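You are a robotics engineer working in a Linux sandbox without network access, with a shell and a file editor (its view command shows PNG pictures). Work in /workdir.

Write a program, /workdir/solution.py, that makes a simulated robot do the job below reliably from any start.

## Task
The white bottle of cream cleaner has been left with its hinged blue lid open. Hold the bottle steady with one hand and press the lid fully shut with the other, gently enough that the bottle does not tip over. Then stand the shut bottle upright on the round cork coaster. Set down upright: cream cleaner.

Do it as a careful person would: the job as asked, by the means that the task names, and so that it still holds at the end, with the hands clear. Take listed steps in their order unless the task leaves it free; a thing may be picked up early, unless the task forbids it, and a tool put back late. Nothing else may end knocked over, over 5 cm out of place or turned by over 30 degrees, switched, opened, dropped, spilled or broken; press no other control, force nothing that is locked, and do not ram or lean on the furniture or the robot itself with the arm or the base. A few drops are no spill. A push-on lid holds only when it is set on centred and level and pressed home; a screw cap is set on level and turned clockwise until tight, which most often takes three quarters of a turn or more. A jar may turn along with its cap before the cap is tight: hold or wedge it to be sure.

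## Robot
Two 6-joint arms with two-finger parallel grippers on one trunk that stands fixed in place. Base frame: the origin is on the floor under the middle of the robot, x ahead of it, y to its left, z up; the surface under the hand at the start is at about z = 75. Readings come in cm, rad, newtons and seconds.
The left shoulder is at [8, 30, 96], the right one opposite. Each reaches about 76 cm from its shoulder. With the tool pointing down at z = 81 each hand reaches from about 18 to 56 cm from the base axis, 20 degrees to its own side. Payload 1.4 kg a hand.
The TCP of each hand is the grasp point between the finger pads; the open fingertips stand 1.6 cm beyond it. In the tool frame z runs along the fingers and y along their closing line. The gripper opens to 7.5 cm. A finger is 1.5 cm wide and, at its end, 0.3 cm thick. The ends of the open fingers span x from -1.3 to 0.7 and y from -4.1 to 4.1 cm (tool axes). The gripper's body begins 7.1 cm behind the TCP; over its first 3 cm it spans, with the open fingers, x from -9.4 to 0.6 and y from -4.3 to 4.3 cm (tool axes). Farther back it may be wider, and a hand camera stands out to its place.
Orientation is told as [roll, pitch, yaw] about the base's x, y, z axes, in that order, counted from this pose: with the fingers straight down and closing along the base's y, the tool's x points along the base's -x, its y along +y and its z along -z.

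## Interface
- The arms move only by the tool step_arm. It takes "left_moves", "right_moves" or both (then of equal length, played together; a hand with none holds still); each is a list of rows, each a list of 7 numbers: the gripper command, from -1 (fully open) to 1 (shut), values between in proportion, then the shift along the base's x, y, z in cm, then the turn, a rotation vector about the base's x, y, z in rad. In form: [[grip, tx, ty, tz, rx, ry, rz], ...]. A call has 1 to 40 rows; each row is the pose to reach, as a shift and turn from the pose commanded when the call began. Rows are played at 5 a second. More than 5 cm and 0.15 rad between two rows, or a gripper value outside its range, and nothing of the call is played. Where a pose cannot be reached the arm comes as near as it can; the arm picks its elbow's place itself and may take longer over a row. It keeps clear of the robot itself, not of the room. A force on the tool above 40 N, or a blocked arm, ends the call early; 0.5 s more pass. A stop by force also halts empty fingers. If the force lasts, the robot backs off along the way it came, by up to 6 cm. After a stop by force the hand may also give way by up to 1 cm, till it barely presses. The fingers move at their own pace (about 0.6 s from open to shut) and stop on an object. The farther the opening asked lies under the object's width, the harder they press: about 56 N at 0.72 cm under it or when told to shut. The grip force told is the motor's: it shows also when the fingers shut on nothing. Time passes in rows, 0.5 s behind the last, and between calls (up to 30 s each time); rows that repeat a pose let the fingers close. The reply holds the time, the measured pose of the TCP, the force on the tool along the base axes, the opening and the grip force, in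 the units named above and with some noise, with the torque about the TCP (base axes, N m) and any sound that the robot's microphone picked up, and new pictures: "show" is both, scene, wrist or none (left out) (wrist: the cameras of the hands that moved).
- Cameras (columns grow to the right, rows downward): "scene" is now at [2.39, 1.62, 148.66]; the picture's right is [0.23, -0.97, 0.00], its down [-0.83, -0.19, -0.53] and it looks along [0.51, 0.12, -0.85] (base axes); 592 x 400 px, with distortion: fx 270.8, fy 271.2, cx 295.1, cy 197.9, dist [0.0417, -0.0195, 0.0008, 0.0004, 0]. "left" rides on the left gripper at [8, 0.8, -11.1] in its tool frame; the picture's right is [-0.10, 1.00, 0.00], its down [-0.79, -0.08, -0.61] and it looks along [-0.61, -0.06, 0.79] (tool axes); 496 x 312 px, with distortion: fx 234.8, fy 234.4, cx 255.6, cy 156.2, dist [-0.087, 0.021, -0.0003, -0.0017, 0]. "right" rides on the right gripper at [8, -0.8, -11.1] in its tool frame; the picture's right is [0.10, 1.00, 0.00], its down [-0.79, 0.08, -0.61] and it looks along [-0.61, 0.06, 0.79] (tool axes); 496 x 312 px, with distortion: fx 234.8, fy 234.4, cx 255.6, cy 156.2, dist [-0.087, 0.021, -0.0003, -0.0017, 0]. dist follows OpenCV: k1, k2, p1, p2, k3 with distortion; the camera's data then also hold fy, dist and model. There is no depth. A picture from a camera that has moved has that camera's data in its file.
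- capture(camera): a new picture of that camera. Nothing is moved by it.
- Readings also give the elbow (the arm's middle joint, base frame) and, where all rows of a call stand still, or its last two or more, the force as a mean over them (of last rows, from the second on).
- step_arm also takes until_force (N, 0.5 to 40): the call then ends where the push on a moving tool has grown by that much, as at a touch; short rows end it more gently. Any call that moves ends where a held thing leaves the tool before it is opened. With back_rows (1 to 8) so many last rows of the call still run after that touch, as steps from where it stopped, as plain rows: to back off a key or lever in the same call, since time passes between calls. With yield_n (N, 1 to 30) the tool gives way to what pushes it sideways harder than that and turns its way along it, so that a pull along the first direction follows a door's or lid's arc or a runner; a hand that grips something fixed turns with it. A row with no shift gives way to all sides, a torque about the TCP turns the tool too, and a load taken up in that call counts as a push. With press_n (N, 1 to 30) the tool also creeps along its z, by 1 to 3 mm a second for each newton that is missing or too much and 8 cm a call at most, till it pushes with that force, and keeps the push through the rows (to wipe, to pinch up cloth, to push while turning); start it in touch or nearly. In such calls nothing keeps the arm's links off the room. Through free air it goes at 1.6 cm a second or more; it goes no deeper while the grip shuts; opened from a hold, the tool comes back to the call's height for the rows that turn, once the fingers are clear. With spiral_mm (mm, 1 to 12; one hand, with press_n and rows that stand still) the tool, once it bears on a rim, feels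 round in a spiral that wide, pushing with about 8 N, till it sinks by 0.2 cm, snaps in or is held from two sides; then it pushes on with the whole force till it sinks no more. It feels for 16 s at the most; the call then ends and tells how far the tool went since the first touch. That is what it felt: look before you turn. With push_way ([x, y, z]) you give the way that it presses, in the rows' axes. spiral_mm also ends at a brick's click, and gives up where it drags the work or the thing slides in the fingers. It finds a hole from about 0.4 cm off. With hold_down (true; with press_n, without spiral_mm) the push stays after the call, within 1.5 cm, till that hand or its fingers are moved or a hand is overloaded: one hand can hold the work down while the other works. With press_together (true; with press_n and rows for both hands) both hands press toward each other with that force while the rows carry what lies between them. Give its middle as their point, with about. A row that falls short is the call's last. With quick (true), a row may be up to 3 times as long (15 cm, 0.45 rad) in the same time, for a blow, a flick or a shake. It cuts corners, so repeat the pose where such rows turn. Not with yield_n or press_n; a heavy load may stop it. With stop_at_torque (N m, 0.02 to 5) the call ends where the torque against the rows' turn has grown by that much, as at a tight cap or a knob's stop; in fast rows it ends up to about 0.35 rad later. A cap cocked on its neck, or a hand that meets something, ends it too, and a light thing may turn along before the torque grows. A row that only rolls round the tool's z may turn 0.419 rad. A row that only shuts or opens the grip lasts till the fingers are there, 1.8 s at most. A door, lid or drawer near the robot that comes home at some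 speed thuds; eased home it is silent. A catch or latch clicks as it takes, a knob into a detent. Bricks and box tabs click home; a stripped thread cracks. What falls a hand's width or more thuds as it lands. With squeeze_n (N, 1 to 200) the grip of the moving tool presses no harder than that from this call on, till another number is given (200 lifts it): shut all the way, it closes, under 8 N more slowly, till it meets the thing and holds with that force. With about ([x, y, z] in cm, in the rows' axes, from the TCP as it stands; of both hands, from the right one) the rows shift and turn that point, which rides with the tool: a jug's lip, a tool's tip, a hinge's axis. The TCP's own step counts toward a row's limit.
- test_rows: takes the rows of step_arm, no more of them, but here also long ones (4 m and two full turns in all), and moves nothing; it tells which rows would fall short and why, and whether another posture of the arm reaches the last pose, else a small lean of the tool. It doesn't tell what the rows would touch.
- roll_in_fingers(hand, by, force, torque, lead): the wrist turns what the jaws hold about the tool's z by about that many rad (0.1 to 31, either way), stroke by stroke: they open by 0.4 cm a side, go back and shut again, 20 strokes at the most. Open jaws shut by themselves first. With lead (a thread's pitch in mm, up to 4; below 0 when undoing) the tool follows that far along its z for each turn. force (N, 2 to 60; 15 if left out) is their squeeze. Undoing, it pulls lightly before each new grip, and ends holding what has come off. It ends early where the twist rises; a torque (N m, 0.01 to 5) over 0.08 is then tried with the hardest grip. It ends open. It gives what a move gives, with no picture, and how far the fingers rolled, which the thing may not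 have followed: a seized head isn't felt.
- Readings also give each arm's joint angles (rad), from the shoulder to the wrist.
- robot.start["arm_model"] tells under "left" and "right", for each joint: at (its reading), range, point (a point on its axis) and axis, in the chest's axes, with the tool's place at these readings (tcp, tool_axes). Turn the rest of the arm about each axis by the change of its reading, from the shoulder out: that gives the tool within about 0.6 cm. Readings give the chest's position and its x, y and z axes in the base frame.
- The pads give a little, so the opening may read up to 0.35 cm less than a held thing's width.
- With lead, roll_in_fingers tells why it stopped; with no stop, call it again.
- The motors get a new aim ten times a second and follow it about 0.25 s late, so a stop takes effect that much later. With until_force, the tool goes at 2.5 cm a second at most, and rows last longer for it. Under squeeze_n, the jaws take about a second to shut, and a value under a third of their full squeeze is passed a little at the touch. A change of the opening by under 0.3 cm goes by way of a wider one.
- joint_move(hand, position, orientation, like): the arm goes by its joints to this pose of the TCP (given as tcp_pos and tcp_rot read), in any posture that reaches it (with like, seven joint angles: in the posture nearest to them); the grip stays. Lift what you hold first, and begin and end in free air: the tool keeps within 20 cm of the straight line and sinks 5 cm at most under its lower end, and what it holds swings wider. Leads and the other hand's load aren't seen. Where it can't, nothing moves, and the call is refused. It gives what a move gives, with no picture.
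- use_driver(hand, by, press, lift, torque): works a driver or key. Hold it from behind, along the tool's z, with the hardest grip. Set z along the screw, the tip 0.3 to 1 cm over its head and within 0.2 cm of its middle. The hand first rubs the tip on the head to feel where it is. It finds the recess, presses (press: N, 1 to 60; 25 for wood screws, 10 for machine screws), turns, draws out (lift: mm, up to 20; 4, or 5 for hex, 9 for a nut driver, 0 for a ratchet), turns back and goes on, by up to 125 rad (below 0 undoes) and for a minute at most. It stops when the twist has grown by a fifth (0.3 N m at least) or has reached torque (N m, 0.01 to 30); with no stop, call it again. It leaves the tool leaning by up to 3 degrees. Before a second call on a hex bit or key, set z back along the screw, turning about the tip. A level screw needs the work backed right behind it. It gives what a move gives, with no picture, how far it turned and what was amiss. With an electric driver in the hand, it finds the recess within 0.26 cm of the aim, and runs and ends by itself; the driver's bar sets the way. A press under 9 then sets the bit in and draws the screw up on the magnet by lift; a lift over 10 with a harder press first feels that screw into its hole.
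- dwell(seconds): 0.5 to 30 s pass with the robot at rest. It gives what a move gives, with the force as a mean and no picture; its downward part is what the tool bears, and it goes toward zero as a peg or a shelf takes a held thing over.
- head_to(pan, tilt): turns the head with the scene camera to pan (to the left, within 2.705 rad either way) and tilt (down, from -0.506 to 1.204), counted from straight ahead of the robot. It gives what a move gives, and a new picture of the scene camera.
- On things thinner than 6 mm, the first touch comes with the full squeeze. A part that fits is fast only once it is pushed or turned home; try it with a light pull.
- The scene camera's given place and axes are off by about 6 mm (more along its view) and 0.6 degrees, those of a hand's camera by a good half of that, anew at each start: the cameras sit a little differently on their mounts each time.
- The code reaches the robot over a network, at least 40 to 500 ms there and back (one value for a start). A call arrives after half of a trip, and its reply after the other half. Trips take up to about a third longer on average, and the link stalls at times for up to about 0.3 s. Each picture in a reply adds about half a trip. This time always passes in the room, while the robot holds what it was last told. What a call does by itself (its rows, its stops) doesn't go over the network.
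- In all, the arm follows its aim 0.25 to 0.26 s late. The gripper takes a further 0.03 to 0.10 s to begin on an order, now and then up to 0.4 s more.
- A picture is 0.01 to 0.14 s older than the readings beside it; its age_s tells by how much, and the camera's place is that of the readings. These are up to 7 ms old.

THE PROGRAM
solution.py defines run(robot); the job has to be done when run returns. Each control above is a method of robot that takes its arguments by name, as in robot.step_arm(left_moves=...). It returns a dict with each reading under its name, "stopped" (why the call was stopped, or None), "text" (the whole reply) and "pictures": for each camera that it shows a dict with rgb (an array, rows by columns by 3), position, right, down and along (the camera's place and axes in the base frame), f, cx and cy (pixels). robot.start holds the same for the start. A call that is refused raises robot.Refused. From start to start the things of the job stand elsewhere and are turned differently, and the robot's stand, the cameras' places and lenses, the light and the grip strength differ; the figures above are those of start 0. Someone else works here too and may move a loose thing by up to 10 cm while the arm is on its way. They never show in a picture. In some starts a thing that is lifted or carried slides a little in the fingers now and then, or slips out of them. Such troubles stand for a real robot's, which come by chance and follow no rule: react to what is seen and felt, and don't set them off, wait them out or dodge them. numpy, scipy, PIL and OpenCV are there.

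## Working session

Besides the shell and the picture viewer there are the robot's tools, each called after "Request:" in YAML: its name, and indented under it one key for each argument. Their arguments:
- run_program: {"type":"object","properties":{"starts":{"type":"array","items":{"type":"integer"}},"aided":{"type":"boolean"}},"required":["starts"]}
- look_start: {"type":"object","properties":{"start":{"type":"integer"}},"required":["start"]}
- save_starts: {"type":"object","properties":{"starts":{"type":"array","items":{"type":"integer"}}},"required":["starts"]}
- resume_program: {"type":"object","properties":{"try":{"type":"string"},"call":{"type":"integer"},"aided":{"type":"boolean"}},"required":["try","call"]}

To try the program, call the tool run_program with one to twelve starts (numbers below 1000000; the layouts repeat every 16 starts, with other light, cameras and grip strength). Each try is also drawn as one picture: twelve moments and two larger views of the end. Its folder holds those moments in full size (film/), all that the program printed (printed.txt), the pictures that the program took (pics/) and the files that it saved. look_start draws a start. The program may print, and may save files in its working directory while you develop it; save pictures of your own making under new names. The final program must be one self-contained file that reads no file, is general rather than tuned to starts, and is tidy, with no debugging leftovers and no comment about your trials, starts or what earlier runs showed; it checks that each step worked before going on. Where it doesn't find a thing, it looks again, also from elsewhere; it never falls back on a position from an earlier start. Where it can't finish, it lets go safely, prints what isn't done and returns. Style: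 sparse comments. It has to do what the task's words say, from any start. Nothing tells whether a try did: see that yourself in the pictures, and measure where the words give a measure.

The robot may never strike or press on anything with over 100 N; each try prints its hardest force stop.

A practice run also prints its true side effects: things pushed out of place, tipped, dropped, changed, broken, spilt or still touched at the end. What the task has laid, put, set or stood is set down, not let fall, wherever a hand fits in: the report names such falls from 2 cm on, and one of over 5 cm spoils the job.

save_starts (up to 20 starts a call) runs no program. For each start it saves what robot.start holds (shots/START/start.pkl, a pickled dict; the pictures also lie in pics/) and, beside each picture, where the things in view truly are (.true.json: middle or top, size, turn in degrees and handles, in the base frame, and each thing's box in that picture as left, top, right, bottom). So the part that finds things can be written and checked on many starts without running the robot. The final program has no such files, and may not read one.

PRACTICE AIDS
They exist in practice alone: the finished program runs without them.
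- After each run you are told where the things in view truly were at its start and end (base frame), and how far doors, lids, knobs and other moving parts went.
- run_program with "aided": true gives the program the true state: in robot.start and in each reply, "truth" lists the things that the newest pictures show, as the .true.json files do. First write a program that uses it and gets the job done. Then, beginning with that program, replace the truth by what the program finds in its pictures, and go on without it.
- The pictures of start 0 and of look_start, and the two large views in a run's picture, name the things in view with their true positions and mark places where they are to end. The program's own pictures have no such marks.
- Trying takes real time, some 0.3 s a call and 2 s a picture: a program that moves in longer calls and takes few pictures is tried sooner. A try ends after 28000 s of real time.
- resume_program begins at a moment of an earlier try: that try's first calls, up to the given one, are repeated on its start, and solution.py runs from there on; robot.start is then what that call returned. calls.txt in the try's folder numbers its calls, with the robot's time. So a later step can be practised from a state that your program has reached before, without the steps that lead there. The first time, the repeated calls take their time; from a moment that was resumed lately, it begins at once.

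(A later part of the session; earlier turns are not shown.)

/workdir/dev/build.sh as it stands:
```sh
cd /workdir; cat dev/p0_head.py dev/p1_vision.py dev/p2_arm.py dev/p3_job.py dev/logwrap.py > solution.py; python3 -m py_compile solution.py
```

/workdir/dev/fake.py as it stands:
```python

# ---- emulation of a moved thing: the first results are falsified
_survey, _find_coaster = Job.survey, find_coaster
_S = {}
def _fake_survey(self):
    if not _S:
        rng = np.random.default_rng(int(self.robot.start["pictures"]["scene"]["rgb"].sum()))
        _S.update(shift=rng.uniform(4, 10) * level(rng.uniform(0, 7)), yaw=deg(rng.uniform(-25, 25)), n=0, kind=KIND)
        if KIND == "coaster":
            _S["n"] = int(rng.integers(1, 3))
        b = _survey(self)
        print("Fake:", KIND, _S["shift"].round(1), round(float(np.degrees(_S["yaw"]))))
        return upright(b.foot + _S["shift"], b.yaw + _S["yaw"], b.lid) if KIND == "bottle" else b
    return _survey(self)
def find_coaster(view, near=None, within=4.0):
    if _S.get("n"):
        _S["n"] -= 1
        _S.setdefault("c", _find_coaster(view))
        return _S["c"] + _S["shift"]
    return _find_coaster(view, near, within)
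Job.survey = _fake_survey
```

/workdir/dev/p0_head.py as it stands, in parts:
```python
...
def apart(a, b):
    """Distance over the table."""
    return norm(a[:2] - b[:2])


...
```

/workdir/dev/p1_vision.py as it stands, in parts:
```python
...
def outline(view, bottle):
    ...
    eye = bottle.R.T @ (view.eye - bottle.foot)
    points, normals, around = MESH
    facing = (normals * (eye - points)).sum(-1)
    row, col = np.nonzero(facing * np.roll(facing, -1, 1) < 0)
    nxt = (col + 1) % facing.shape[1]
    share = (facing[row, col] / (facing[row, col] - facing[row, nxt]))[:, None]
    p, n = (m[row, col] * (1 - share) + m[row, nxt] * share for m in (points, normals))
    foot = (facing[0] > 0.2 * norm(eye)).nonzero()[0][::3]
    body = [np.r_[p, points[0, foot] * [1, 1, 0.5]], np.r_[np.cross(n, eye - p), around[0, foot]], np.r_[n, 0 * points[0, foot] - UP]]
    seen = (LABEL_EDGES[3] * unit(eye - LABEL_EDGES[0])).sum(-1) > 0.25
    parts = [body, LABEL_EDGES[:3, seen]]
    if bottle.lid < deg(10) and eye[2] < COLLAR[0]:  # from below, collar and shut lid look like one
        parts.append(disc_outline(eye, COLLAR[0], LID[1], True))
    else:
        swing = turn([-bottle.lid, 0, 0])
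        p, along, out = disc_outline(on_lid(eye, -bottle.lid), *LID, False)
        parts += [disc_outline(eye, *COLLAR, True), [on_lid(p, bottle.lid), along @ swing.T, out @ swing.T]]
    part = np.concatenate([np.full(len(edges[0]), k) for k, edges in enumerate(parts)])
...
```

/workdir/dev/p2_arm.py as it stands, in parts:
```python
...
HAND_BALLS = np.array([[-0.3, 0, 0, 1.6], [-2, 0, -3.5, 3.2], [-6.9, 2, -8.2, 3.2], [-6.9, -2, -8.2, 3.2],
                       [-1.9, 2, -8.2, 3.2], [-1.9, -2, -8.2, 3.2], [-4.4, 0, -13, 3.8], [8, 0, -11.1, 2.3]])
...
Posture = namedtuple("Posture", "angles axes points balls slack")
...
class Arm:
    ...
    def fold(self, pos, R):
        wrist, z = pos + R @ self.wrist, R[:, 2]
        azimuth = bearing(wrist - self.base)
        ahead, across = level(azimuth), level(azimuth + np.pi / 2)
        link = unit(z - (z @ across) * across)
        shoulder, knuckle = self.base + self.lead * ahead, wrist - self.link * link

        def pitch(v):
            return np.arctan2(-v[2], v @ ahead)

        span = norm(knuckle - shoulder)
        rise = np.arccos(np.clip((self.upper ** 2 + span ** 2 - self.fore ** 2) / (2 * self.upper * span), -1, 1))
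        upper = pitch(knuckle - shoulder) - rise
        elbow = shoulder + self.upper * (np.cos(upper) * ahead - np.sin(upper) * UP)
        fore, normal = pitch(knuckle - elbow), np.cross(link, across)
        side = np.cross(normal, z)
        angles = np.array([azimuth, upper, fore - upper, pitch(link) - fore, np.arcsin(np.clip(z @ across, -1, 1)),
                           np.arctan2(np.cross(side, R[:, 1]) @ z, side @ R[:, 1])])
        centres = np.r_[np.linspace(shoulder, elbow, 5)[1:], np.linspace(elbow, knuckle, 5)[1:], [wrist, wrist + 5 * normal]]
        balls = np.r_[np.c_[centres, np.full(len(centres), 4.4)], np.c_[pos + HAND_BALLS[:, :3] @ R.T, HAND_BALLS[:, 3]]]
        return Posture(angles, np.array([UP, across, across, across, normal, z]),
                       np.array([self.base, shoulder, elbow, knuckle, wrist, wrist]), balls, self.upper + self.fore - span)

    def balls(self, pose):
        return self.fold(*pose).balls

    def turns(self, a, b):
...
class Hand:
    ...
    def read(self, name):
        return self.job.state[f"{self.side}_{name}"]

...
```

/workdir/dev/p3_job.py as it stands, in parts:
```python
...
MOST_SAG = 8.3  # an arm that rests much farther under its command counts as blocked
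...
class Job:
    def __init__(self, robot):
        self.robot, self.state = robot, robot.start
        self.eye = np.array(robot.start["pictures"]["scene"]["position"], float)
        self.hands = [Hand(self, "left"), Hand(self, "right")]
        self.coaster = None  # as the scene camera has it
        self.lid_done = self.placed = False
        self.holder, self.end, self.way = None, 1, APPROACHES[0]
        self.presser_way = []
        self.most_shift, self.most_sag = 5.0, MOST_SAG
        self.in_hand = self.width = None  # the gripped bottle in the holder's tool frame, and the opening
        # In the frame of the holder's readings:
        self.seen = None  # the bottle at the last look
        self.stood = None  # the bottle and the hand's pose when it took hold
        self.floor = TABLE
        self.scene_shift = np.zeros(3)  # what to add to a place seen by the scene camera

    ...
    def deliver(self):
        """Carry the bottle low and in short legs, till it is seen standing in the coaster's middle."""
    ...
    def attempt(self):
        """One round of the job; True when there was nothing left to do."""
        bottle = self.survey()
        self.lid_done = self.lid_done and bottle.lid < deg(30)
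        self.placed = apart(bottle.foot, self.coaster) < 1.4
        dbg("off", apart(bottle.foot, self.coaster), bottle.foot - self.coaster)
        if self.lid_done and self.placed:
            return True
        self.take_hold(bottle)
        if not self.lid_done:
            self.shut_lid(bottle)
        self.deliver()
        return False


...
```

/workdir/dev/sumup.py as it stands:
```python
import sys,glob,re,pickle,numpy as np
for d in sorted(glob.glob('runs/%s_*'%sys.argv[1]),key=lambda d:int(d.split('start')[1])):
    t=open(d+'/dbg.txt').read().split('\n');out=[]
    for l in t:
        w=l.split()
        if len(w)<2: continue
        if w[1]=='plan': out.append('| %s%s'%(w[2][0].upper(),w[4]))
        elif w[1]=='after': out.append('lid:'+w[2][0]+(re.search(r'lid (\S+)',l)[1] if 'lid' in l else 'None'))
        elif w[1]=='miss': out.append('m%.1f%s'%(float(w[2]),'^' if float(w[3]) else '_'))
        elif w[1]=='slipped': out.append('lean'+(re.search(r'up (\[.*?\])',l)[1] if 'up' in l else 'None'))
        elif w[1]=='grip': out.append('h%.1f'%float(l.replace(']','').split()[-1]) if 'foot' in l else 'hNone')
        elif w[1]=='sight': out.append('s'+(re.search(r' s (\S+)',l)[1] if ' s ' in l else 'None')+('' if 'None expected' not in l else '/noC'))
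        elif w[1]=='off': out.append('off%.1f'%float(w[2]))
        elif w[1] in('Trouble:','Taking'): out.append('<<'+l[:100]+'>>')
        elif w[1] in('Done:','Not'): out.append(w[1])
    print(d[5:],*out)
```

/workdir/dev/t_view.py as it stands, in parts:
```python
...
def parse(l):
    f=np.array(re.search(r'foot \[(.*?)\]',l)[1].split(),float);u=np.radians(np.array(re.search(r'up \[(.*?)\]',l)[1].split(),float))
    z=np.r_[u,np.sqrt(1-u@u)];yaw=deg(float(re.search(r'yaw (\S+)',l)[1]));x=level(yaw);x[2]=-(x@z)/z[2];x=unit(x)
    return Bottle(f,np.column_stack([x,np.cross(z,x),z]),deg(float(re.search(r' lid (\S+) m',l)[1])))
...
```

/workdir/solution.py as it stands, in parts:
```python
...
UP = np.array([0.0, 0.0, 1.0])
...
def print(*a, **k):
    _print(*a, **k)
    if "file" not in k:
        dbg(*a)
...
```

Request:
run_program:
  starts: [1,2,5,7,8,12]
  aided: true

```text
start 1: the program ran to its end; ended at 128 s after 65 calls; force stops 0; side effects: none; picture: runs/026_start1/film.png
truly, at the start (base frame, cm): cream cleaner middle [42.1, -5.8, 85.3], turned -180.0 degrees; cream cleaner flip lid middle [42.1, -7.8, 97.7], turned to 80.0 degrees (shut 0.0, open 150.0); coaster top [38.5, 5.4, 75.6], turned -162.0 degrees; mug middle [56.5, -40.0, 79.7], turned -125.0 degrees; coaster middle [38.5, 5.4, 75.3], turned -162.0 degrees; sundries drawer middle [44.7, -45.2, 63.8], slid to 0.0 (shut 0.0, open 31.0); cutlery drawer middle [44.7, 13.5, 63.8], slid to 0.0 (shut 0.0, open 31.0); tea bag middle [57.5, -56.5, 76.1]; saucer middle [57.5, -56.5, 76.0], turned -90.0 degrees; face cloth middle [72.4, 39.3, 76.4], its own corners [[58.9, 34.6, 77.3], [59.1, 43.7, 77.3], [85.3, 43.6, 77.0], [85.0, 34.4, 76.7]], 36% lying open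; white tray middle [72.6, 37.9, 75.8], turned -87.0 degrees; water bottle middle [77.4, -18.9, 85.4], turned 162.0 degrees; bottle cap middle [77.4, -18.9, 95.5], turned 162.0 degrees; kettle lid middle [79.1, 9.7, 92.5], turned -13.0 degrees
truly, at the end (base frame, cm): cream cleaner middle [37.8, 5.1, 85.8], turned 125.0 degrees; cream cleaner flip lid middle [37.8, 5.1, 96.6], turned to -0.0 degrees (shut 0.0, open 150.0); mug middle [56.5, -40.0, 79.7], turned -125.0 degrees; coaster middle [38.6, 5.4, 75.3], turned -162.0 degrees; cutlery drawer middle [44.7, 13.5, 63.8], slid to 0.0 (shut 0.0, open 31.0); sundries drawer middle [44.7, -45.2, 63.8], slid to 0.0 (shut 0.0, open 31.0); tea bag middle [57.5, -56.5, 76.1]; saucer middle [57.5, -56.5, 76.0], turned -90.0 degrees; face cloth middle [72.4, 39.3, 76.4], its own corners [[58.9, 34.6, 77.3], [59.1, 43.7, 77.3], [85.3, 43.6, 77.0], [85.0, 34.4, 76.7]], 36% lying open; white tray middle [72.6, 37.9, 75.8], turned -87.0 degrees; bottle cap middle [77.4, -18.9, 95.5], turned 162.0 degrees
truly, parts that move: cream cleaner flip lid turns from 0 (shut) to 150 (open) degrees: 80 at the start, -0 to 80 on the way, -0 at the end; sundries drawer slides from 0 (shut) to 310 (open) mm: 0 at the start, 0 to 0 on the way, 0 at the end; cutlery drawer slides from 0 (shut) to 310 (open) mm: 0 at the start, 0 to 0 on the way, 0 at the end
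Fake: bottle [8.6 3.8 0. ] 23
Trouble: the bottle isn't where it was
Taking a new grip: the bottle has slipped
Done: the lid is shut and the bottle stands on the coaster.

start 2: the program ran to its end; ended at 136 s after 71 calls; force stops 0; side effects: none; picture: runs/026_start2/film.png
truly, at the start (base frame, cm): cream cleaner middle [49.3, -1.3, 85.3], turned -13.0 degrees; cream cleaner flip lid middle [49.8, 0.7, 97.7], turned to 80.0 degrees (shut 0.0, open 150.0); coaster top [44.9, 25.8, 75.6], turned -25.0 degrees; coaster middle [44.9, 25.8, 75.3], turned -25.0 degrees; mug middle [56.5, -30.0, 79.7], turned -125.0 degrees; sundries drawer middle [44.7, -35.2, 63.8], slid to 0.0 (shut 0.0, open 31.0); cutlery drawer middle [44.7, 23.5, 63.8], slid to 0.0 (shut 0.0, open 31.0); tea bag middle [57.5, -46.5, 76.1]; saucer middle [57.5, -46.5, 76.0], turned -90.0 degrees; sugar bowl lid middle [57.0, -63.5, 82.6], turned -90.0 degrees; sugar bowl middle [57.0, -63.5, 78.2], turned -90.0 degrees; white tray middle [72.6, 47.9, 75.8], turned -87.0 degrees; face cloth middle [72.4, 49.3, 76.4], its own corners [[58.9, 44.6, 77.3], [59.1, 53.7, 77.3], [85.3, 53.6, 77.0], [85.0, 44.4, 76.7]], 36% lying open; kettle lid middle [79.1, 19.7, 92.5], turned -13.0 degrees; kettle base middle [78.9, 19.8, 76.1], turned -13.0 degrees; steel kettle middle [81.6, 19.2, 85.2], turned -13.0 degrees
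truly, at the end (base frame, cm): cream cleaner middle [43.9, 25.6, 85.8], turned -20.0 degrees; cream cleaner flip lid middle [43.9, 25.6, 96.6], turned to -0.0 degrees (shut 0.0, open 150.0); coaster middle [44.9, 25.8, 75.3], turned -25.0 degrees; mug middle [56.5, -30.0, 79.7], turned -125.0 degrees; tea bag middle [57.5, -46.5, 76.1]; saucer middle [57.5, -46.5, 76.0], turned -90.0 degrees; sundries drawer middle [44.7, -35.2, 63.8], slid to 0.0 (shut 0.0, open 31.0); cutlery drawer middle [44.7, 23.5, 63.8], slid to 0.0 (shut 0.0, open 31.0); sugar bowl lid middle [57.0, -63.5, 82.6], turned -90.0 degrees; sugar bowl middle [57.0, -63.5, 78.2], turned -90.0 degrees
truly, parts that move: cream cleaner flip lid turns from 0 (shut) to 150 (open) degrees: 80 at the start, -0 to 80 on the way, -0 at the end; sundries drawer slides from 0 (shut) to 310 (open) mm: 0 at the start, 0 to 0 on the way, 0 at the end; cutlery drawer slides from 0 (shut) to 310 (open) mm: 0 at the start, 0 to 0 on the way, 0 at the end; kettle switch turns from 0 (shut) to 14 (open) degrees: 0 at the start, 0 to 0 on the way, 0 at the end
Fake: bottle [-4.8  8.2  0. ] -3
Trouble: the bottle isn't where it was
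Taking a new grip: the left arm was stopped in row 22 (left hand): the held thing left the tool; the commanded pose is now the measured one
Done: the lid is shut and the bottle stands on the coaster.

start 5: the program ran to its end; ended at 148 s after 77 calls; force stops 0; side effects: none; picture: runs/026_start5/film.png
truly, at the start (base frame, cm): cream cleaner middle [57.5, -10.3, 85.3], turned 104.0 degrees; cream cleaner flip lid middle [55.5, -10.8, 97.7], turned to 80.0 degrees (shut 0.0, open 150.0); coaster top [46.9, 11.6, 75.6], turned 40.0 degrees; coaster middle [46.9, 11.6, 75.3], turned 40.0 degrees; mug middle [66.5, -35.0, 79.7], turned -125.0 degrees; sundries drawer middle [54.7, -40.2, 63.8], slid to 0.0 (shut 0.0, open 31.0); cutlery drawer middle [54.7, 18.5, 63.8], slid to 0.0 (shut 0.0, open 31.0); saucer middle [67.5, -51.5, 76.0], turned -90.0 degrees
truly, at the end (base frame, cm): cream cleaner middle [47.8, 11.9, 85.8], turned 106.0 degrees; cream cleaner flip lid middle [47.8, 11.9, 96.6], turned to -0.0 degrees (shut 0.0, open 150.0); coaster top [46.9, 11.7, 75.6], turned 40.0 degrees; coaster middle [46.9, 11.7, 75.3], turned 40.0 degrees; mug middle [66.5, -35.0, 79.7], turned -125.0 degrees; sundries drawer middle [54.7, -40.2, 63.8], slid to 0.0 (shut 0.0, open 31.0); cutlery drawer middle [54.7, 18.5, 63.8], slid to 0.0 (shut 0.0, open 31.0); tea bag middle [67.5, -51.5, 76.1]; saucer middle [67.5, -51.5, 76.0], turned -90.0 degrees
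truly, parts that move: cream cleaner flip lid turns from 0 (shut) to 150 (open) degrees: 80 at the start, -0 to 80 on the way, -0 at the end; sundries drawer slides from 0 (shut) to 310 (open) mm: 0 at the start, 0 to 0 on the way, 0 at the end; cutlery drawer slides from 0 (shut) to 310 (open) mm: 0 at the start, 0 to 0 on the way, 0 at the end
Fake: bottle [-9.2  0.9  0. ] -13
Trouble: the bottle isn't where it was
Done: the lid is shut and the bottle stands on the coaster.

start 7: the program ran to its end; ended at 88 s after 48 calls; force stops 0; side effects: none; picture: runs/026_start7/film.png
truly, at the start (base frame, cm): cream cleaner middle [41.8, -3.4, 85.3], turned 19.0 degrees; cream cleaner flip lid middle [41.1, -1.5, 97.7], turned to 80.0 degrees (shut 0.0, open 150.0); coaster top [48.9, 10.5, 75.6], turned -90.0 degrees; mug middle [61.5, -30.0, 79.7], turned -125.0 degrees; coaster middle [48.9, 10.5, 75.3], turned -90.0 degrees; sundries drawer middle [49.7, -35.2, 63.8], slid to 0.0 (shut 0.0, open 31.0); cutlery drawer middle [49.7, 23.5, 63.8], slid to 0.0 (shut 0.0, open 31.0); saucer middle [62.5, -46.5, 76.0], turned -90.0 degrees; sugar bowl lid middle [62.0, -63.5, 82.6], turned -90.0 degrees; sugar bowl middle [62.0, -63.5, 78.2], turned -90.0 degrees; white tray middle [77.6, 47.9, 75.8], turned -87.0 degrees; face cloth middle [77.4, 49.3, 76.4], its own corners [[63.9, 44.6, 77.3], [64.1, 53.7, 77.3], [90.3, 53.6, 77.0], [90.0, 44.4, 76.7]], 36% lying open
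truly, at the end (base frame, cm): cream cleaner middle [48.2, 10.5, 85.8], turned 56.0 degrees; cream cleaner flip lid middle [48.2, 10.4, 96.6], turned to -0.0 degrees (shut 0.0, open 150.0); mug middle [61.5, -30.0, 79.7], turned -125.0 degrees; coaster middle [48.9, 10.6, 75.3], turned -90.0 degrees; cutlery drawer middle [49.7, 23.5, 63.8], slid to 0.0 (shut 0.0, open 31.0); tea bag middle [62.5, -46.5, 76.1]; saucer middle [62.5, -46.5, 76.0], turned -90.0 degrees; sundries drawer middle [49.7, -35.2, 63.8], slid to 0.0 (shut 0.0, open 31.0); sugar bowl lid middle [62.0, -63.5, 82.6], turned -90.0 degrees
truly, parts that move: cream cleaner flip lid turns from 0 (shut) to 150 (open) degrees: 80 at the start, -0 to 80 on the way, -0 at the end; sundries drawer slides from 0 (shut) to 310 (open) mm: 0 at the start, 0 to 0 on the way, 0 at the end; cutlery drawer slides from 0 (shut) to 310 (open) mm: 0 at the start, 0 to 0 on the way, 0 at the end
Fake: bottle [-6.5 -0.4  0. ] -13
Trouble: the bottle isn't where it was
Done: the lid is shut and the bottle stands on the coaster.

start 8: the program ran to its end; ended at 106 s after 56 calls; force stops 0; side effects: none; picture: runs/026_start8/film.png
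truly, at the start (base frame, cm): cream cleaner middle [52.2, -6.6, 85.3], turned 81.0 degrees; cream cleaner flip lid middle [50.2, -6.3, 97.7], turned to 80.0 degrees (shut 0.0, open 150.0); coaster top [52.9, 13.6, 75.6], turned 109.0 degrees; coaster middle [52.9, 13.6, 75.3], turned 109.0 degrees; mug middle [66.5, -40.0, 79.7], turned -125.0 degrees; sundries drawer middle [54.7, -45.2, 63.8], slid to 0.0 (shut 0.0, open 31.0); cutlery drawer middle [54.7, 13.5, 63.8], slid to 0.0 (shut 0.0, open 31.0); tea bag middle [67.5, -56.5, 76.1]; saucer middle [67.5, -56.5, 76.0], turned -90.0 degrees
truly, at the end (base frame, cm): cream cleaner middle [52.5, 13.7, 85.8], turned 105.0 degrees; cream cleaner flip lid middle [52.5, 13.7, 96.6], turned to -0.0 degrees (shut 0.0, open 150.0); coaster top [53.0, 13.6, 75.6], turned 109.0 degrees; coaster middle [53.0, 13.6, 75.3], turned 109.0 degrees; mug middle [66.5, -40.0, 79.7], turned -125.0 degrees; sundries drawer middle [54.7, -45.2, 63.8], slid to 0.0 (shut 0.0, open 31.0)
truly, parts that move: cream cleaner flip lid turns from 0 (shut) to 150 (open) degrees: 80 at the start, -0 to 80 on the way, -0 at the end; sundries drawer slides from 0 (shut) to 310 (open) mm: 0 at the start, 0 to 0 on the way, 0 at the end; cutlery drawer slides from 0 (shut) to 310 (open) mm: 0 at the start, 0 to 0 on the way, 0 at the end
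Fake: bottle [4.6 3.4 0. ] 19
Done: the lid is shut and the bottle stands on the coaster.

start 12: the program ran to its end; ended at 109 s after 55 calls; force stops 0; side effects: none; picture: runs/026_start12/film.png
truly, at the start (base frame, cm): cream cleaner middle [55.2, -6.3, 85.3], turned 25.0 degrees; cream cleaner flip lid middle [54.4, -4.5, 97.7], turned to 80.0 degrees (shut 0.0, open 150.0); coaster top [69.3, 3.0, 75.6], turned -137.0 degrees; mug middle [47.0, -40.0, 79.7], turned -170.0 degrees; tea bag middle [36.1, -52.3, 76.1]; sundries drawer middle [35.0, -35.3, 63.8], slid to 0.0 (shut 0.0, open 31.0); saucer middle [36.1, -52.3, 76.0], turned -135.0 degrees; water bottle middle [76.7, -39.8, 85.4], turned 117.0 degrees; bottle cap middle [76.7, -39.8, 95.5], turned 117.0 degrees; coaster middle [69.3, 3.0, 75.3], turned -137.0 degrees
truly, at the end (base frame, cm): cream cleaner middle [69.0, 3.2, 85.8], turned 25.0 degrees; cream cleaner flip lid middle [69.0, 3.1, 96.6], turned to -0.0 degrees (shut 0.0, open 150.0); coaster top [69.4, 3.1, 75.6], turned -137.0 degrees; mug middle [47.0, -40.0, 79.7], turned -170.0 degrees; tea bag middle [36.1, -52.3, 76.1]; saucer middle [36.1, -52.3, 76.0], turned -135.0 degrees; sundries drawer middle [35.0, -35.3, 63.8], slid to 0.0 (shut 0.0, open 31.0); sugar bowl lid middle [23.7, -64.0, 82.6], turned -135.0 degrees; sugar bowl middle [23.7, -64.0, 78.2], turned -135.0 degrees; bottle cap middle [76.7, -39.8, 95.5], turned 117.0 degrees; water bottle middle [76.7, -39.8, 85.4], turned 117.0 degrees
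truly, parts that move: cream cleaner flip lid turns from 0 (shut) to 150 (open) degrees: 80 at the start, -0 to 80 on the way, -0 at the end; sundries drawer slides from 0 (shut) to 310 (open) mm: 0 at the start, 0 to 0 on the way, 0 at the end; cutlery drawer slides from 0 (shut) to 310 (open) mm: 0 at the start, 0 to 0 on the way, 0 at the end
Fake: bottle [ 4.  -5.1  0. ] 8
Trouble: the bottle isn't where it was
Done: the lid is shut and the bottle stands on the coaster.
```

```bash
cd /workdir && sh dev/build.sh; (echo 'KIND="coaster"'; cat dev/fake.py) >> solution.py; python3 -m py_compile solution.py; python3 dev/sumup.py 026 | cut -c1-500
```

```text
026_start1 off14.3 | R0 <<#5 Trouble: the bottle isn't where it was>> off11.7 | L1 h11.9 h11.9 lid:T1.7 h11.9 s1/noC m13.1_ <<#36 Taking a new grip: the bottle has slipped>> lean[-0.3  6.6] h11.5 s16/noC m13.8_ h11.5 m14.1^ h11.5 sNone/noC m9.3_ h11.4 s27/noC m4.4_ h11.4 s42 m0.5_ off0.9 Done:
026_start2 off18.8 | L0 <<#5 Trouble: the bottle isn't where it was>> off27.4 | L0 h12.2 h12.1 lid:T-1.2 h12.2 s8/noC m27.7_ <<#33 Taking a new grip: the left arm was stopped in row 22 (left hand): the held thing left the tool;>> lean[5.3 9.5] lean[2.4 5.9] lean[1.6 4.6] h11.8 sNone/noC m28.0_ h11.9 m27.9^ h11.8 m23.1^ h11.8 m18.5^ h11.9 m13.9^ h11.9 m9.5^ h11.9 m4.7^ h11.9 s56 m0.6^ h11.9 s56 m0.5_ off1.0 Done:
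026_start5 off21.0 | L0 <<#5 Trouble: the bottle isn't where it was>> off24.2 | L0 h11.4 h11.4 lid:T0.0 h11.4 s61 m24.5_ h11.4 s40 m18.6_ h11.4 m18.2^ h11.4 m18.0^ h11.4 m13.6^ h11.6 m11.1^ h11.7 m7.0^ h11.4 m3.5^ h11.4 s74 m1.0^ h11.7 s60 m0.9_ h11.7 s63 m0.5^ h11.4 s57 m1.5_ h11.4 s61 m0.9^ h11.4 s67 m0.7^ h11.4 s60 m0.7_ off0.7 Done:
026_start7 off19.9 | R2 <<#5 Trouble: the bottle isn't where it was>> off15.7 | R1 h11.8 h11.8 lid:T-0.1 h11.8 s22 m15.5_ h11.8 m15.7^ h11.8 m10.4^ h11.8 m5.1^ h11.8 s40 m1.0^ h11.8 s36 m0.3_ off0.7 Done:
026_start8 off17.6 | L0 h11.8 h11.8 lid:T0.3 h11.8 s64 m20.3_ h11.7 m20.2^ h11.8 m15.1^ h11.8 m10.9^ h11.7 m5.4^ h11.8 s68 m0.6^ h11.7 s64 m0.8_ h11.8 s70 m0.6^ h11.8 s61 m0.0_ off0.6 Done:
026_start12 off17.4 | R0 <<#5 Trouble: the bottle isn't where it was>> off16.6 | R0 h12.8 h12.8 lid:T1.9 h12.8 s36 m17.1_ h12.8 sNone m13.1_ h12.8 sNone m11.1_ h12.8 sNone m7.3_ h12.8 s35 m2.9_ h12.8 s35 m0.4_ off0.4 Done:
```

Request:
run_program:
  starts: [0,2,13,15,6,9]
  aided: true

```text
start 0: the program ran to its end; ended at 93 s after 49 calls; force stops 0; side effects: none; picture: runs/027_start0/film.png
truly, at the start (base frame, cm): cream cleaner middle [46.9, 0.9, 85.3], turned 167.0 degrees; cream cleaner flip lid middle [46.4, -1.1, 97.7], turned to 80.0 degrees (shut 0.0, open 150.0); coaster top [42.9, 16.1, 75.6], turned 68.0 degrees; coaster middle [42.9, 16.1, 75.3], turned 68.0 degrees; mug middle [56.5, -30.0, 79.7], turned -125.0 degrees; sundries drawer middle [44.7, -35.2, 63.8], slid to 0.0 (shut 0.0, open 31.0); cutlery drawer middle [44.7, 23.5, 63.8], slid to 0.0 (shut 0.0, open 31.0); tea bag middle [57.5, -46.5, 76.1]; saucer middle [57.5, -46.5, 76.0], turned -90.0 degrees; sugar bowl lid middle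 [57.0, -63.5, 82.6], turned -90.0 degrees; sugar bowl middle [57.0, -63.5, 78.2], turned -90.0 degrees; white tray middle [72.6, 47.9, 75.8], turned -87.0 degrees; face cloth middle [72.4, 49.3, 76.4], its own corners [[58.9, 44.6, 77.3], [59.1, 53.7, 77.3], [85.3, 53.6, 77.0], [85.0, 44.4, 76.7]], 36% lying open; kettle lid middle [79.1, 19.7, 92.5], turned -13.0 degrees; kettle base middle [78.9, 19.8, 76.1], turned -13.0 degrees; steel kettle middle [81.6, 19.2, 85.2], turned -13.0 degrees
truly, at the end (base frame, cm): cream cleaner middle [41.6, 16.0, 85.8], turned 149.0 degrees; cream cleaner flip lid middle [41.6, 16.1, 96.6], turned to -0.0 degrees (shut 0.0, open 150.0); mug middle [56.5, -30.0, 79.7], turned -125.0 degrees; coaster middle [42.9, 16.1, 75.3], turned 68.0 degrees; tea bag middle [57.5, -46.5, 76.1]; saucer middle [57.5, -46.5, 76.0], turned -90.0 degrees; sundries drawer middle [44.7, -35.2, 63.8], slid to 0.0 (shut 0.0, open 31.0); cutlery drawer middle [44.7, 23.5, 63.8], slid to 0.0 (shut 0.0, open 31.0); sugar bowl lid middle [57.0, -63.5, 82.6], turned -90.0 degrees; sugar bowl middle [57.0, -63.5, 78.2], turned -90.0 degrees
truly, parts that move: cream cleaner flip lid turns from 0 (shut) to 150 (open) degrees: 80 at the start, -0 to 80 on the way, -0 at the end; sundries drawer slides from 0 (shut) to 310 (open) mm: 0 at the start, 0 to 0 on the way, 0 at the end; cutlery drawer slides from 0 (shut) to 310 (open) mm: 0 at the start, 0 to 0 on the way, 0 at the end; kettle switch turns from 0 (shut) to 14 (open) degrees: 0 at the start, 0 to 0 on the way, 0 at the end
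Fake: coaster [9.7 1.4 0. ] 14
Done: the lid is shut and the bottle stands on the coaster.

start 2: the program ran to its end; ended at 117 s after 63 calls; force stops 0; side effects: none; picture: runs/027_start2/film.png
truly, at the start (base frame, cm): cream cleaner middle [49.3, -1.3, 85.3], turned -13.0 degrees; cream cleaner flip lid middle [49.8, 0.7, 97.7], turned to 80.0 degrees (shut 0.0, open 150.0); coaster top [44.9, 25.8, 75.6], turned -25.0 degrees; coaster middle [44.9, 25.8, 75.3], turned -25.0 degrees; mug middle [56.5, -30.0, 79.7], turned -125.0 degrees; sundries drawer middle [44.7, -35.2, 63.8], slid to 0.0 (shut 0.0, open 31.0); cutlery drawer middle [44.7, 23.5, 63.8], slid to 0.0 (shut 0.0, open 31.0); tea bag middle [57.5, -46.5, 76.1]; saucer middle [57.5, -46.5, 76.0], turned -90.0 degrees; sugar bowl lid middle [57.0, -63.5, 82.6], turned -90.0 degrees; sugar bowl middle [57.0, -63.5, 78.2], turned -90.0 degrees; white tray middle [72.6, 47.9, 75.8], turned -87.0 degrees; face cloth middle [72.4, 49.3, 76.4], its own corners [[58.9, 44.6, 77.3], [59.1, 53.7, 77.3], [85.3, 53.6, 77.0], [85.0, 44.4, 76.7]], 36% lying open; kettle lid middle [79.1, 19.7, 92.5], turned -13.0 degrees; kettle base middle [78.9, 19.8, 76.1], turned -13.0 degrees; steel kettle middle [81.6, 19.2, 85.2], turned -13.0 degrees
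truly, at the end (base frame, cm): cream cleaner middle [44.1, 25.3, 85.8], turned -31.0 degrees; cream cleaner flip lid middle [44.1, 25.3, 96.6], turned to -0.0 degrees (shut 0.0, open 150.0); coaster middle [44.9, 25.8, 75.3], turned -25.0 degrees; mug middle [56.5, -30.0, 79.7], turned -125.0 degrees; tea bag middle [57.5, -46.5, 76.1]; saucer middle [57.5, -46.5, 76.0], turned -90.0 degrees; sundries drawer middle [44.7, -35.2, 63.8], slid to 0.0 (shut 0.0, open 31.0); cutlery drawer middle [44.7, 23.5, 63.8], slid to 0.0 (shut 0.0, open 31.0); sugar bowl lid middle [57.0, -63.5, 82.6], turned -90.0 degrees; sugar bowl middle [57.0, -63.5, 78.2], turned -90.0 degrees
truly, parts that move: cream cleaner flip lid turns from 0 (shut) to 150 (open) degrees: 80 at the start, -0 to 80 on the way, -0 at the end; sundries drawer slides from 0 (shut) to 310 (open) mm: 0 at the start, 0 to 0 on the way, 0 at the end; cutlery drawer slides from 0 (shut) to 310 (open) mm: 0 at the start, 0 to 0 on the way, 0 at the end; kettle switch turns from 0 (shut) to 14 (open) degrees: 0 at the start, 0 to 0 on the way, 0 at the end
Fake: coaster [-4.8  8.2  0. ] -3
Done: the lid is shut and the bottle stands on the coaster.

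start 13: the program ran to its end; ended at 100 s after 52 calls; force stops 0; side effects: none; picture: runs/027_start13/film.png
truly, at the start (base frame, cm): cream cleaner middle [48.1, -5.8, 85.3], turned 136.0 degrees; cream cleaner flip lid middle [46.7, -7.3, 97.7], turned to 80.0 degrees (shut 0.0, open 150.0); coaster top [47.7, 13.2, 75.6], turned 74.0 degrees; coaster middle [47.7, 13.2, 75.3], turned 74.0 degrees; mug middle [66.5, -30.0, 79.7], turned -125.0 degrees; sundries drawer middle [54.7, -35.2, 63.8], slid to 0.0 (shut 0.0, open 31.0); cutlery drawer middle [54.7, 23.5, 63.8], slid to 0.0 (shut 0.0, open 31.0); saucer middle [67.5, -46.5, 76.0], turned -90.0 degrees; sugar bowl lid middle [67.0, -63.5, 82.6], turned -90.0 degrees; sugar bowl middle [67.0, -63.5, 78.2], turned -90.0 degrees
truly, at the end (base frame, cm): cream cleaner middle [47.3, 13.3, 85.8], turned 136.0 degrees; cream cleaner flip lid middle [47.3, 13.3, 96.6], turned to -0.0 degrees (shut 0.0, open 150.0); coaster middle [47.7, 13.2, 75.3], turned 74.0 degrees; mug middle [66.5, -30.0, 79.7], turned -125.0 degrees; sundries drawer middle [54.7, -35.2, 63.8], slid to 0.0 (shut 0.0, open 31.0); cutlery drawer middle [54.7, 23.5, 63.8], slid to 0.0 (shut 0.0, open 31.0); tea bag middle [67.5, -46.5, 76.1]; saucer middle [67.5, -46.5, 76.0], turned -90.0 degrees
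truly, parts that move: cream cleaner flip lid turns from 0 (shut) to 150 (open) degrees: 80 at the start, -0 to 80 on the way, -0 at the end; sundries drawer slides from 0 (shut) to 310 (open) mm: 0 at the start, 0 to 0 on the way, 0 at the end; cutlery drawer slides from 0 (shut) to 310 (open) mm: 0 at the start, 0 to 0 on the way, 0 at the end
Fake: coaster [8. 1. 0.] 6
Done: the lid is shut and the bottle stands on the coaster.

start 15: the program ran to its end; ended at 113 s after 62 calls; force stops 0; side effects: none; picture: runs/027_start15/film.png
truly, at the start (base frame, cm): cream cleaner middle [41.2, -10.8, 85.3], turned -174.0 degrees; cream cleaner flip lid middle [41.4, -12.8, 97.7], turned to 80.0 degrees (shut 0.0, open 150.0); coaster top [44.2, 19.8, 75.6], turned -152.0 degrees; coaster middle [44.2, 19.8, 75.3], turned -152.0 degrees; mug middle [61.5, -35.0, 79.7], turned -125.0 degrees; sundries drawer middle [49.7, -40.2, 63.8], slid to 0.0 (shut 0.0, open 31.0); cutlery drawer middle [49.7, 18.5, 63.8], slid to 0.0 (shut 0.0, open 31.0); tea bag middle [62.5, -51.5, 76.1]; saucer middle [62.5, -51.5, 76.0], turned -90.0 degrees; white tray middle [77.6, 42.9, 75.8], turned -87.0 degrees; face cloth middle [77.4, 44.3, 76.4], its own corners [[63.9, 39.6, 77.3], [64.1, 48.7, 77.3], [90.3, 48.6, 77.0], [90.0, 39.4, 76.7]], 36% lying open; sugar bowl lid middle [62.0, -68.5, 82.6], turned -90.0 degrees
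truly, at the end (base frame, cm): cream cleaner middle [43.3, 19.3, 85.8], turned 158.0 degrees; cream cleaner flip lid middle [43.3, 19.3, 96.6], turned to -0.0 degrees (shut 0.0, open 150.0); coaster middle [44.3, 19.8, 75.3], turned -152.0 degrees; mug middle [61.5, -35.0, 79.7], turned -125.0 degrees; sundries drawer middle [49.7, -40.2, 63.8], slid to 0.0 (shut 0.0, open 31.0); cutlery drawer middle [49.7, 18.5, 63.8], slid to 0.0 (shut 0.0, open 31.0); tea bag middle [62.5, -51.5, 76.1]; saucer middle [62.5, -51.5, 76.0], turned -90.0 degrees
truly, parts that move: cream cleaner flip lid turns from 0 (shut) to 150 (open) degrees: 80 at the start, -0 to 80 on the way, -0 at the end; sundries drawer slides from 0 (shut) to 310 (open) mm: 0 at the start, 0 to 0 on the way, 0 at the end; cutlery drawer slides from 0 (shut) to 310 (open) mm: 0 at the start, 0 to 0 on the way, 0 at the end
Fake: coaster [-3.3 -3.8  0. ] 9
Done: the lid is shut and the bottle stands on the coaster.

start 6: the program ran to its end; ended at 104 s after 55 calls; force stops 0; side effects: none; picture: runs/027_start6/film.png
truly, at the start (base frame, cm): cream cleaner middle [46.6, -1.5, 85.3], turned 72.0 degrees; cream cleaner flip lid middle [44.7, -0.9, 97.7], turned to 80.0 degrees (shut 0.0, open 150.0); coaster top [51.4, 12.5, 75.6], turned -98.0 degrees; mug middle [61.5, -30.0, 79.7], turned -125.0 degrees; coaster middle [51.4, 12.5, 75.3], turned -98.0 degrees; sundries drawer middle [49.7, -35.2, 63.8], slid to 0.0 (shut 0.0, open 31.0); cutlery drawer middle [49.7, 23.5, 63.8], slid to 0.0 (shut 0.0, open 31.0); tea bag middle [62.5, -46.5, 76.1]; saucer middle [62.5, -46.5, 76.0], turned -90.0 degrees; sugar bowl lid middle [62.0, -63.5, 82.6], turned -90.0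 degrees; sugar bowl middle [62.0, -63.5, 78.2], turned -90.0 degrees; white tray middle [77.6, 47.9, 75.8], turned -87.0 degrees; face cloth middle [77.4, 49.3, 76.4], its own corners [[63.9, 44.6, 77.3], [64.1, 53.7, 77.3], [90.3, 53.6, 77.0], [90.0, 44.4, 76.7]], 36% lying open
truly, at the end (base frame, cm): cream cleaner middle [50.8, 12.8, 85.8], turned 72.0 degrees; cream cleaner flip lid middle [50.9, 12.8, 96.6], turned to -0.0 degrees (shut 0.0, open 150.0); mug middle [61.5, -30.0, 79.7], turned -125.0 degrees; coaster middle [51.4, 12.6, 75.3], turned -98.0 degrees; tea bag middle [62.5, -46.5, 76.1]; sundries drawer middle [49.7, -35.2, 63.8], slid to 0.0 (shut 0.0, open 31.0); saucer middle [62.5, -46.5, 76.0], turned -90.0 degrees; cutlery drawer middle [49.7, 23.5, 63.8], slid to 0.0 (shut 0.0, open 31.0); sugar bowl lid middle [62.0, -63.5, 82.6], turned -90.0 degrees
truly, parts that move: cream cleaner flip lid turns from 0 (shut) to 150 (open) degrees: 80 at the start, -0 to 80 on the way, -0 at the end; sundries drawer slides from 0 (shut) to 310 (open) mm: 0 at the start, 0 to 0 on the way, 0 at the end; cutlery drawer slides from 0 (shut) to 310 (open) mm: 0 at the start, 0 to 0 on the way, 0 at the end; kettle switch turns from 0 (shut) to 14 (open) degrees: 0 at the start, 0 to 0 on the way, 0 at the end
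Fake: coaster [-4.8 -4.2  0. ] -9
Done: the lid is shut and the bottle stands on the coaster.

start 9: the program ran to its end; ended at 107 s after 47 calls; force stops 0; side effects: none; picture: runs/027_start9/film.png
truly, at the start (base frame, cm): cream cleaner middle [50.6, -6.5, 85.3], turned 12.0 degrees; cream cleaner flip lid middle [50.2, -4.5, 97.7], turned to 80.0 degrees (shut 0.0, open 150.0); coaster top [42.0, 8.3, 75.6], turned 7.0 degrees; coaster middle [42.0, 8.3, 75.3], turned 7.0 degrees; mug middle [61.5, -40.0, 79.7], turned -125.0 degrees; sundries drawer middle [49.7, -45.2, 63.8], slid to 0.0 (shut 0.0, open 31.0); cutlery drawer middle [49.7, 13.5, 63.8], slid to 0.0 (shut 0.0, open 31.0); tea bag middle [62.5, -56.5, 76.1]; saucer middle [62.5, -56.5, 76.0], turned -90.0 degrees; face cloth middle [77.4, 39.3, 76.4], its own corners [[63.9, 34.6, 77.3], [64.1, 43.7, 77.3], [90.3, 43.6, 77.0], [90.0, 34.4, 76.7]], 36% lying open; white tray middle [77.6, 37.9, 75.8], turned -87.0 degrees; water bottle middle [82.4, -18.9, 85.4], turned 162.0 degrees; bottle cap middle [82.4, -18.9, 95.5], turned 162.0 degrees
truly, at the end (base frame, cm): cream cleaner middle [42.6, 8.0, 85.8], turned 70.0 degrees; cream cleaner flip lid middle [42.6, 8.0, 96.6], turned to -0.0 degrees (shut 0.0, open 150.0); coaster top [42.0, 8.4, 75.6], turned 7.0 degrees; mug middle [61.5, -40.0, 79.7], turned -125.0 degrees; coaster middle [42.0, 8.4, 75.3], turned 7.0 degrees; sundries drawer middle [49.7, -45.2, 63.8], slid to 0.0 (shut 0.0, open 31.0); tea bag middle [62.5, -56.5, 76.1]; saucer middle [62.5, -56.5, 76.0], turned -90.0 degrees; cutlery drawer middle [49.7, 13.5, 63.8], slid to 0.0 (shut 0.0, open 31.0)
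truly, parts that move: cream cleaner flip lid turns from 0 (shut) to 150 (open) degrees: 80 at the start, -0 to 80 on the way, -0 at the end; sundries drawer slides from 0 (shut) to 310 (open) mm: 0 at the start, 0 to 0 on the way, 0 at the end; cutlery drawer slides from 0 (shut) to 310 (open) mm: 0 at the start, 0 to 0 on the way, 0 at the end; kettle switch turns from 0 (shut) to 14 (open) degrees: 0 at the start, 0 to 0 on the way, 0 at the end
Fake: coaster [3.3 8.  0. ] -5
Done: the lid is shut and the bottle stands on the coaster.
```

```bash
cd /workdir && python3 dev/sumup.py 027 | cut -c1-420 && python3 - <<'E'
p='dev/p3_job.py';s=open(p).read()
s=s.replace("self.most_shift, self.most_sag = 5.0, MOST_SAG","self.most_shift, self.most_miss, self.most_sag = 5.0, 0.8, MOST_SAG")
s=s.replace("self.placed = apart(bottle.foot, self.coaster) < 1.4","self.placed = apart(bottle.foot, self.coaster) < self.most_miss")
s=s.replace("""        self.deliver()
        return False
""","""        self.most_miss = min(self.most_miss + 0.35, 1.8)
        self.deliver()
        return False
""")
open(p,'w').write(s)
E
cat > dev/final.sh <<'E'
cd /workdir; cat dev/p0_head.py dev/p1_vision.py dev/p2_arm.py dev/p3_job.py | grep -vE '^\s*dbg\(' > solution.py; python3 -m py_compile solution.py
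E
sh dev/final.sh; wc -l solution.py; grep -nE "dbg|show\(|pickle|open\(|truth" solution.py; awk 'length>120{print FILENAME": "FNR": "length}' solution.py; python3 -m pyflakes solution.py 2>&1 | head; python3 -m pycodestyle --max-line-length=130 solution.py 2>&1 | head
python3 - <<'E'
import ast,re,collections
src=open('/workdir/solution.py').read();t=ast.parse(src)
names=collections.Counter(re.findall(r'[A-Za-z_]\w*',src))
defs=[n.name for n in ast.walk(t) if isinstance(n,(ast.FunctionDef,ast.ClassDef))]
defs+=[x.id for n in t.body if isinstance(n,ast.Assign) for tg in n.targets for x in ast.walk(tg) if isinstance(x,ast.Name)]
print('once only:',[d for d in defs if names[d]<2])
for f in ast.walk(t):
    if isinstance(f,ast.FunctionDef):
        st={x.id for x in ast.walk(f) if isinstance(x,ast.Name) and isinstance(x.ctx,ast.Store)}|{a.arg for a in f.args.args}
        ld={x.id for x in ast.walk(f) if isinstance(x,ast.Name) and isinstance(x.ctx,ast.Load)}
        if st-ld-{'_','self'}: print(f.name,st-ld)
at=collections.defaultdict(set)
for x in ast.walk(t):
    if isinstance(x,ast.Attribute): at[x.attr].add(type(x.ctx).__name__)
print('stored only',[k for k,v in at.items() if v=={'Store'}])
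E
```

```text
027_start0 off17.4 | L0 h11.6 h11.6 lid:T0.6 h11.6 s5 m17.4_ h11.6 s40/noC m13.1_ h11.6 s32 m9.6_ h11.6 s49 m4.6_ h11.6 s58 m0.4_ off1.1 Done:
027_start2 off36.5 | L0 h12.1 h12.1 lid:T-2.5 h12.1 s3 m36.8_ h12.1 s15/noC m31.5_ h12.2 s40/noC m26.1_ h12.2 m25.9^ h12.2 m20.7^ h12.2 m15.5^ h12.2 m10.3^ h12.2 m5.1^ h12.2 s52 m9.6^ h12.2 m4.8^ h12.1 s70 m0.3^ h12.2 s72 m0.3_ off0.9 Done:
027_start6 off9.8 | R0 h11.6 h11.6 lid:T0.5 h11.7 s50 m10.0_ h11.6 s48 m10.7_ h11.6 s61 m5.0_ h11.6 s60 m1.1_ h11.6 s49 m1.2_ h11.7 s49 m0.4_ off0.7 Done:
027_start9 off23.1 | R0 h12.8 h12.8 lid:T2.6 h12.8 sNone m16.6_ h12.8 sNone m12.2_ h12.8 s33 m9.9_ h12.8 s40 m5.1_ h12.8 s48 m0.5_ off0.6 Done:
027_start13 off21.6 | L0 h12.0 h12.0 lid:T0.6 h12.1 s52/noC m21.5_ h12.1 s45/noC m15.9_ h12.0 s56 m9.6_ h12.0 s58 m4.4_ h12.1 s65 m0.4_ off0.6 Done:
027_start15 off26.9 | L1 h12.2 h12.2 lid:T-1.7 h12.2 s14/noC m27.9_ h12.2 m28.3^ h12.2 m23.3^ h12.2 m18.7^ h12.2 s6 m18.1_ h12.2 s22 m13.2_ h12.2 s45/noC m9.0_ h12.2 s41/noC m4.6_ h12.2 s42 m0.3_ off1.0 Done:
1074 solution.py
solution.py: 218: 134
solution.py: 477: 125
solution.py: 478: 121
solution.py: 480: 123
python3.13: No module named pyflakes
python3.13: No module named pycodestyle
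once only: ['run']
stored only []
```

```bash
cd /workdir && python3 - <<'E'
def sub(p,a,b):
    s=open(p).read(); assert s.count(a)==1,(p,a); open(p,'w').write(s.replace(a,b))
sub('dev/p1_vision.py',"""    body = [np.r_[p, points[0, foot] * [1, 1, 0.5]], np.r_[np.cross(n, eye - p), around[0, foot]], np.r_[n, 0 * points[0, foot] - UP]]
""","""    sole = points[0, foot] * [1, 1, 0.5]
    body = [np.r_[p, sole], np.r_[np.cross(n, eye - p), around[0, foot]], np.r_[n, 0 * sole - UP]]
""")
sub('dev/p2_arm.py',"""        centres = np.r_[np.linspace(shoulder, elbow, 5)[1:], np.linspace(elbow, knuckle, 5)[1:], [wrist, wrist + 5 * normal]]
        balls = np.r_[np.c_[centres, np.full(len(centres), 4.4)], np.c_[pos + HAND_BALLS[:, :3] @ R.T, HAND_BALLS[:, 3]]]
        return Posture(angles, np.array([UP, across, across, across, normal, z]),
                       np.array([self.base, shoulder, elbow, knuckle, wrist, wrist]), balls, self.upper + self.fore - span)
""","""        centres = np.r_[np.linspace(shoulder, elbow, 5)[1:], np.linspace(elbow, knuckle, 5)[1:],
                        [wrist, wrist + 5 * normal]]
        balls = np.r_[np.c_[centres, np.full(len(centres), 4.4)],
                      np.c_[pos + HAND_BALLS[:, :3] @ R.T, HAND_BALLS[:, 3]]]
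        axes = np.array([UP, across, across, across, normal, z])
        points = np.array([self.base, shoulder, elbow, knuckle, wrist, wrist])
        return Posture(angles, axes, points, balls, self.upper + self.fore - span)
""")
E
sh dev/final.sh; awk 'length>120' solution.py; grep -nE "^\s*#|  # " solution.py | cut -c1-150; sed -n 80,92p solution.py; sed -n 398,412p solution.py; md5sum solution.py; cp solution.py dev/final_v1.py
```

```text
20:# The bottle's frame: origin under its middle, x along its width, y toward the hinge.
21:# Body sections: height, half width, half thickness, squareness.
27:# Label patches: face (+1 is the hinge's side), half width, bottom, top, blue inside (+1) or outside.
45:# ---------------------------------------------------------------- geometry
87:# ---------------------------------------------------------------- vision
106:        self.tones = np.dstack([r - g, b - r, g])  # redness, blueness, brightness
121:        # The gripper's body fills the last sixth of a hand camera's rows.
136:    match: float = 0.0  # share of the blue outline that the picture bears out
222:    if bottle.lid < deg(10) and eye[2] < COLLAR[0]:  # from below, collar and shut lid look like one
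381:    # Under the bottle, no more than a narrow ring of cork shows.
392:    # On the near side, the outline is the coaster's lower edge.
404:# ---------------------------------------------------------------- arms
406:# Balls (x, y, z, radius) in the tool's frame that cover the gripper and its camera.
411:STIFFNESS = np.array([80, 80, 80, 10, 10, 10]) * 100.0  # of the joints, N cm/rad
412:FRICTION = np.array([0.004, 0.009, 0.009, 0.005, 0.006, 0.004])  # how far each joint trails its command
601:# ---------------------------------------------------------------- the job
603:GRIP = 1 - 2 * 4.1 / 7.5  # firm on the body, yet too wide to catch the cap should the bottle slip
605:PRESS_AT = -0.7  # the bottle's y at which the lid is pressed
606:WEIGHT = 6.6  # of the full bottle, N
608:MOST_SAG = 8.3  # an arm that rests much farther under its command counts as blocked
609:# Ways to the bottle's narrow side, as stations of: distance before its axis, height, dip of the fingers.
678:        self.coaster = None  # as the scene camera has it
683:        self.in_hand = self.width = None  # the gripped bottle in the holder's tool frame, and the opening
684:        # In the frame of the holder's readings:
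685:        self.seen = None  # the bottle at the last look
686:        self.stood = None  # the bottle and the hand's pose when it took hold
688:        self.scene_shift = np.zeros(3)  # what to add to a place seen by the scene camera
693:    # ---- looking
722:    # ---- taking hold
802:    # ---- shutting the lid
806:        # The holder has seen the bottle last and knows its turn and lid best; the scene camera knows its height.
862:    # ---- carrying
934:            # The stop has reset the command to the pose in the air, so the bottle has sunk onto the table.
953:        # No leg ends with the bottle's edge at the coaster's rim, where it would push the coaster away.
969:        allowance = np.zeros(3)  # for how far the soft arm sets the bottle beside its aim
989:    # ---- letting go
def tool_axes(heading, dip):
    """Fingers toward `heading` and `dip` under the level, their closing line level."""
    z = np.cos(dip) * level(heading) - np.sin(dip) * UP
    y = level(heading + np.pi / 2)
    return np.column_stack([np.cross(y, z), y, z])


# ---------------------------------------------------------------- vision

class View:
    """A picture freed of distortion, with its camera."""

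    def __init__(self, pic, on_hand):
        cork = np.clip((profile[good, :, 0] - outside[good, :1]) / (inside - outside)[good, :1], 0, 1)
        offset, A = (cork.mean(1) - 0.5) * 1.7, spokes[good, :2]
        w = 1 / (1 + (offset / 0.3) ** 2)
        centre = centre + np.r_[np.linalg.solve((A.T * w) @ A + 0.1 * np.eye(2), A.T @ (w * offset)), 0]
    return centre if (np.abs(offset) < 0.3).sum() > (0.42 if near is None else 0.32) * len(spokes) else None

# ---------------------------------------------------------------- arms

# Balls (x, y, z, radius) in the tool's frame that cover the gripper and its camera.
HAND_BALLS = np.array([[-0.3, 0, 0, 1.6], [-2, 0, -3.5, 3.2], [-6.9, 2, -8.2, 3.2], [-6.9, -2, -8.2, 3.2],
                       [-1.9, 2, -8.2, 3.2], [-1.9, -2, -8.2, 3.2], [-4.4, 0, -13, 3.8], [8, 0, -11.1, 2.3]])
FINGERTIP = np.array([0.2, 0.0, 1.6])
CHEST_PLATE = np.array([[-8.0, -46, 79], [15, 46, 87]])
STIFFNESS = np.array([80, 80, 80, 10, 10, 10]) * 100.0  # of the joints, N cm/rad
FRICTION = np.array([0.004, 0.009, 0.009, 0.005, 0.006, 0.004])  # how far each joint trails its command
a4695e65215a8e154862d4c4f2cd74d8  solution.py
```

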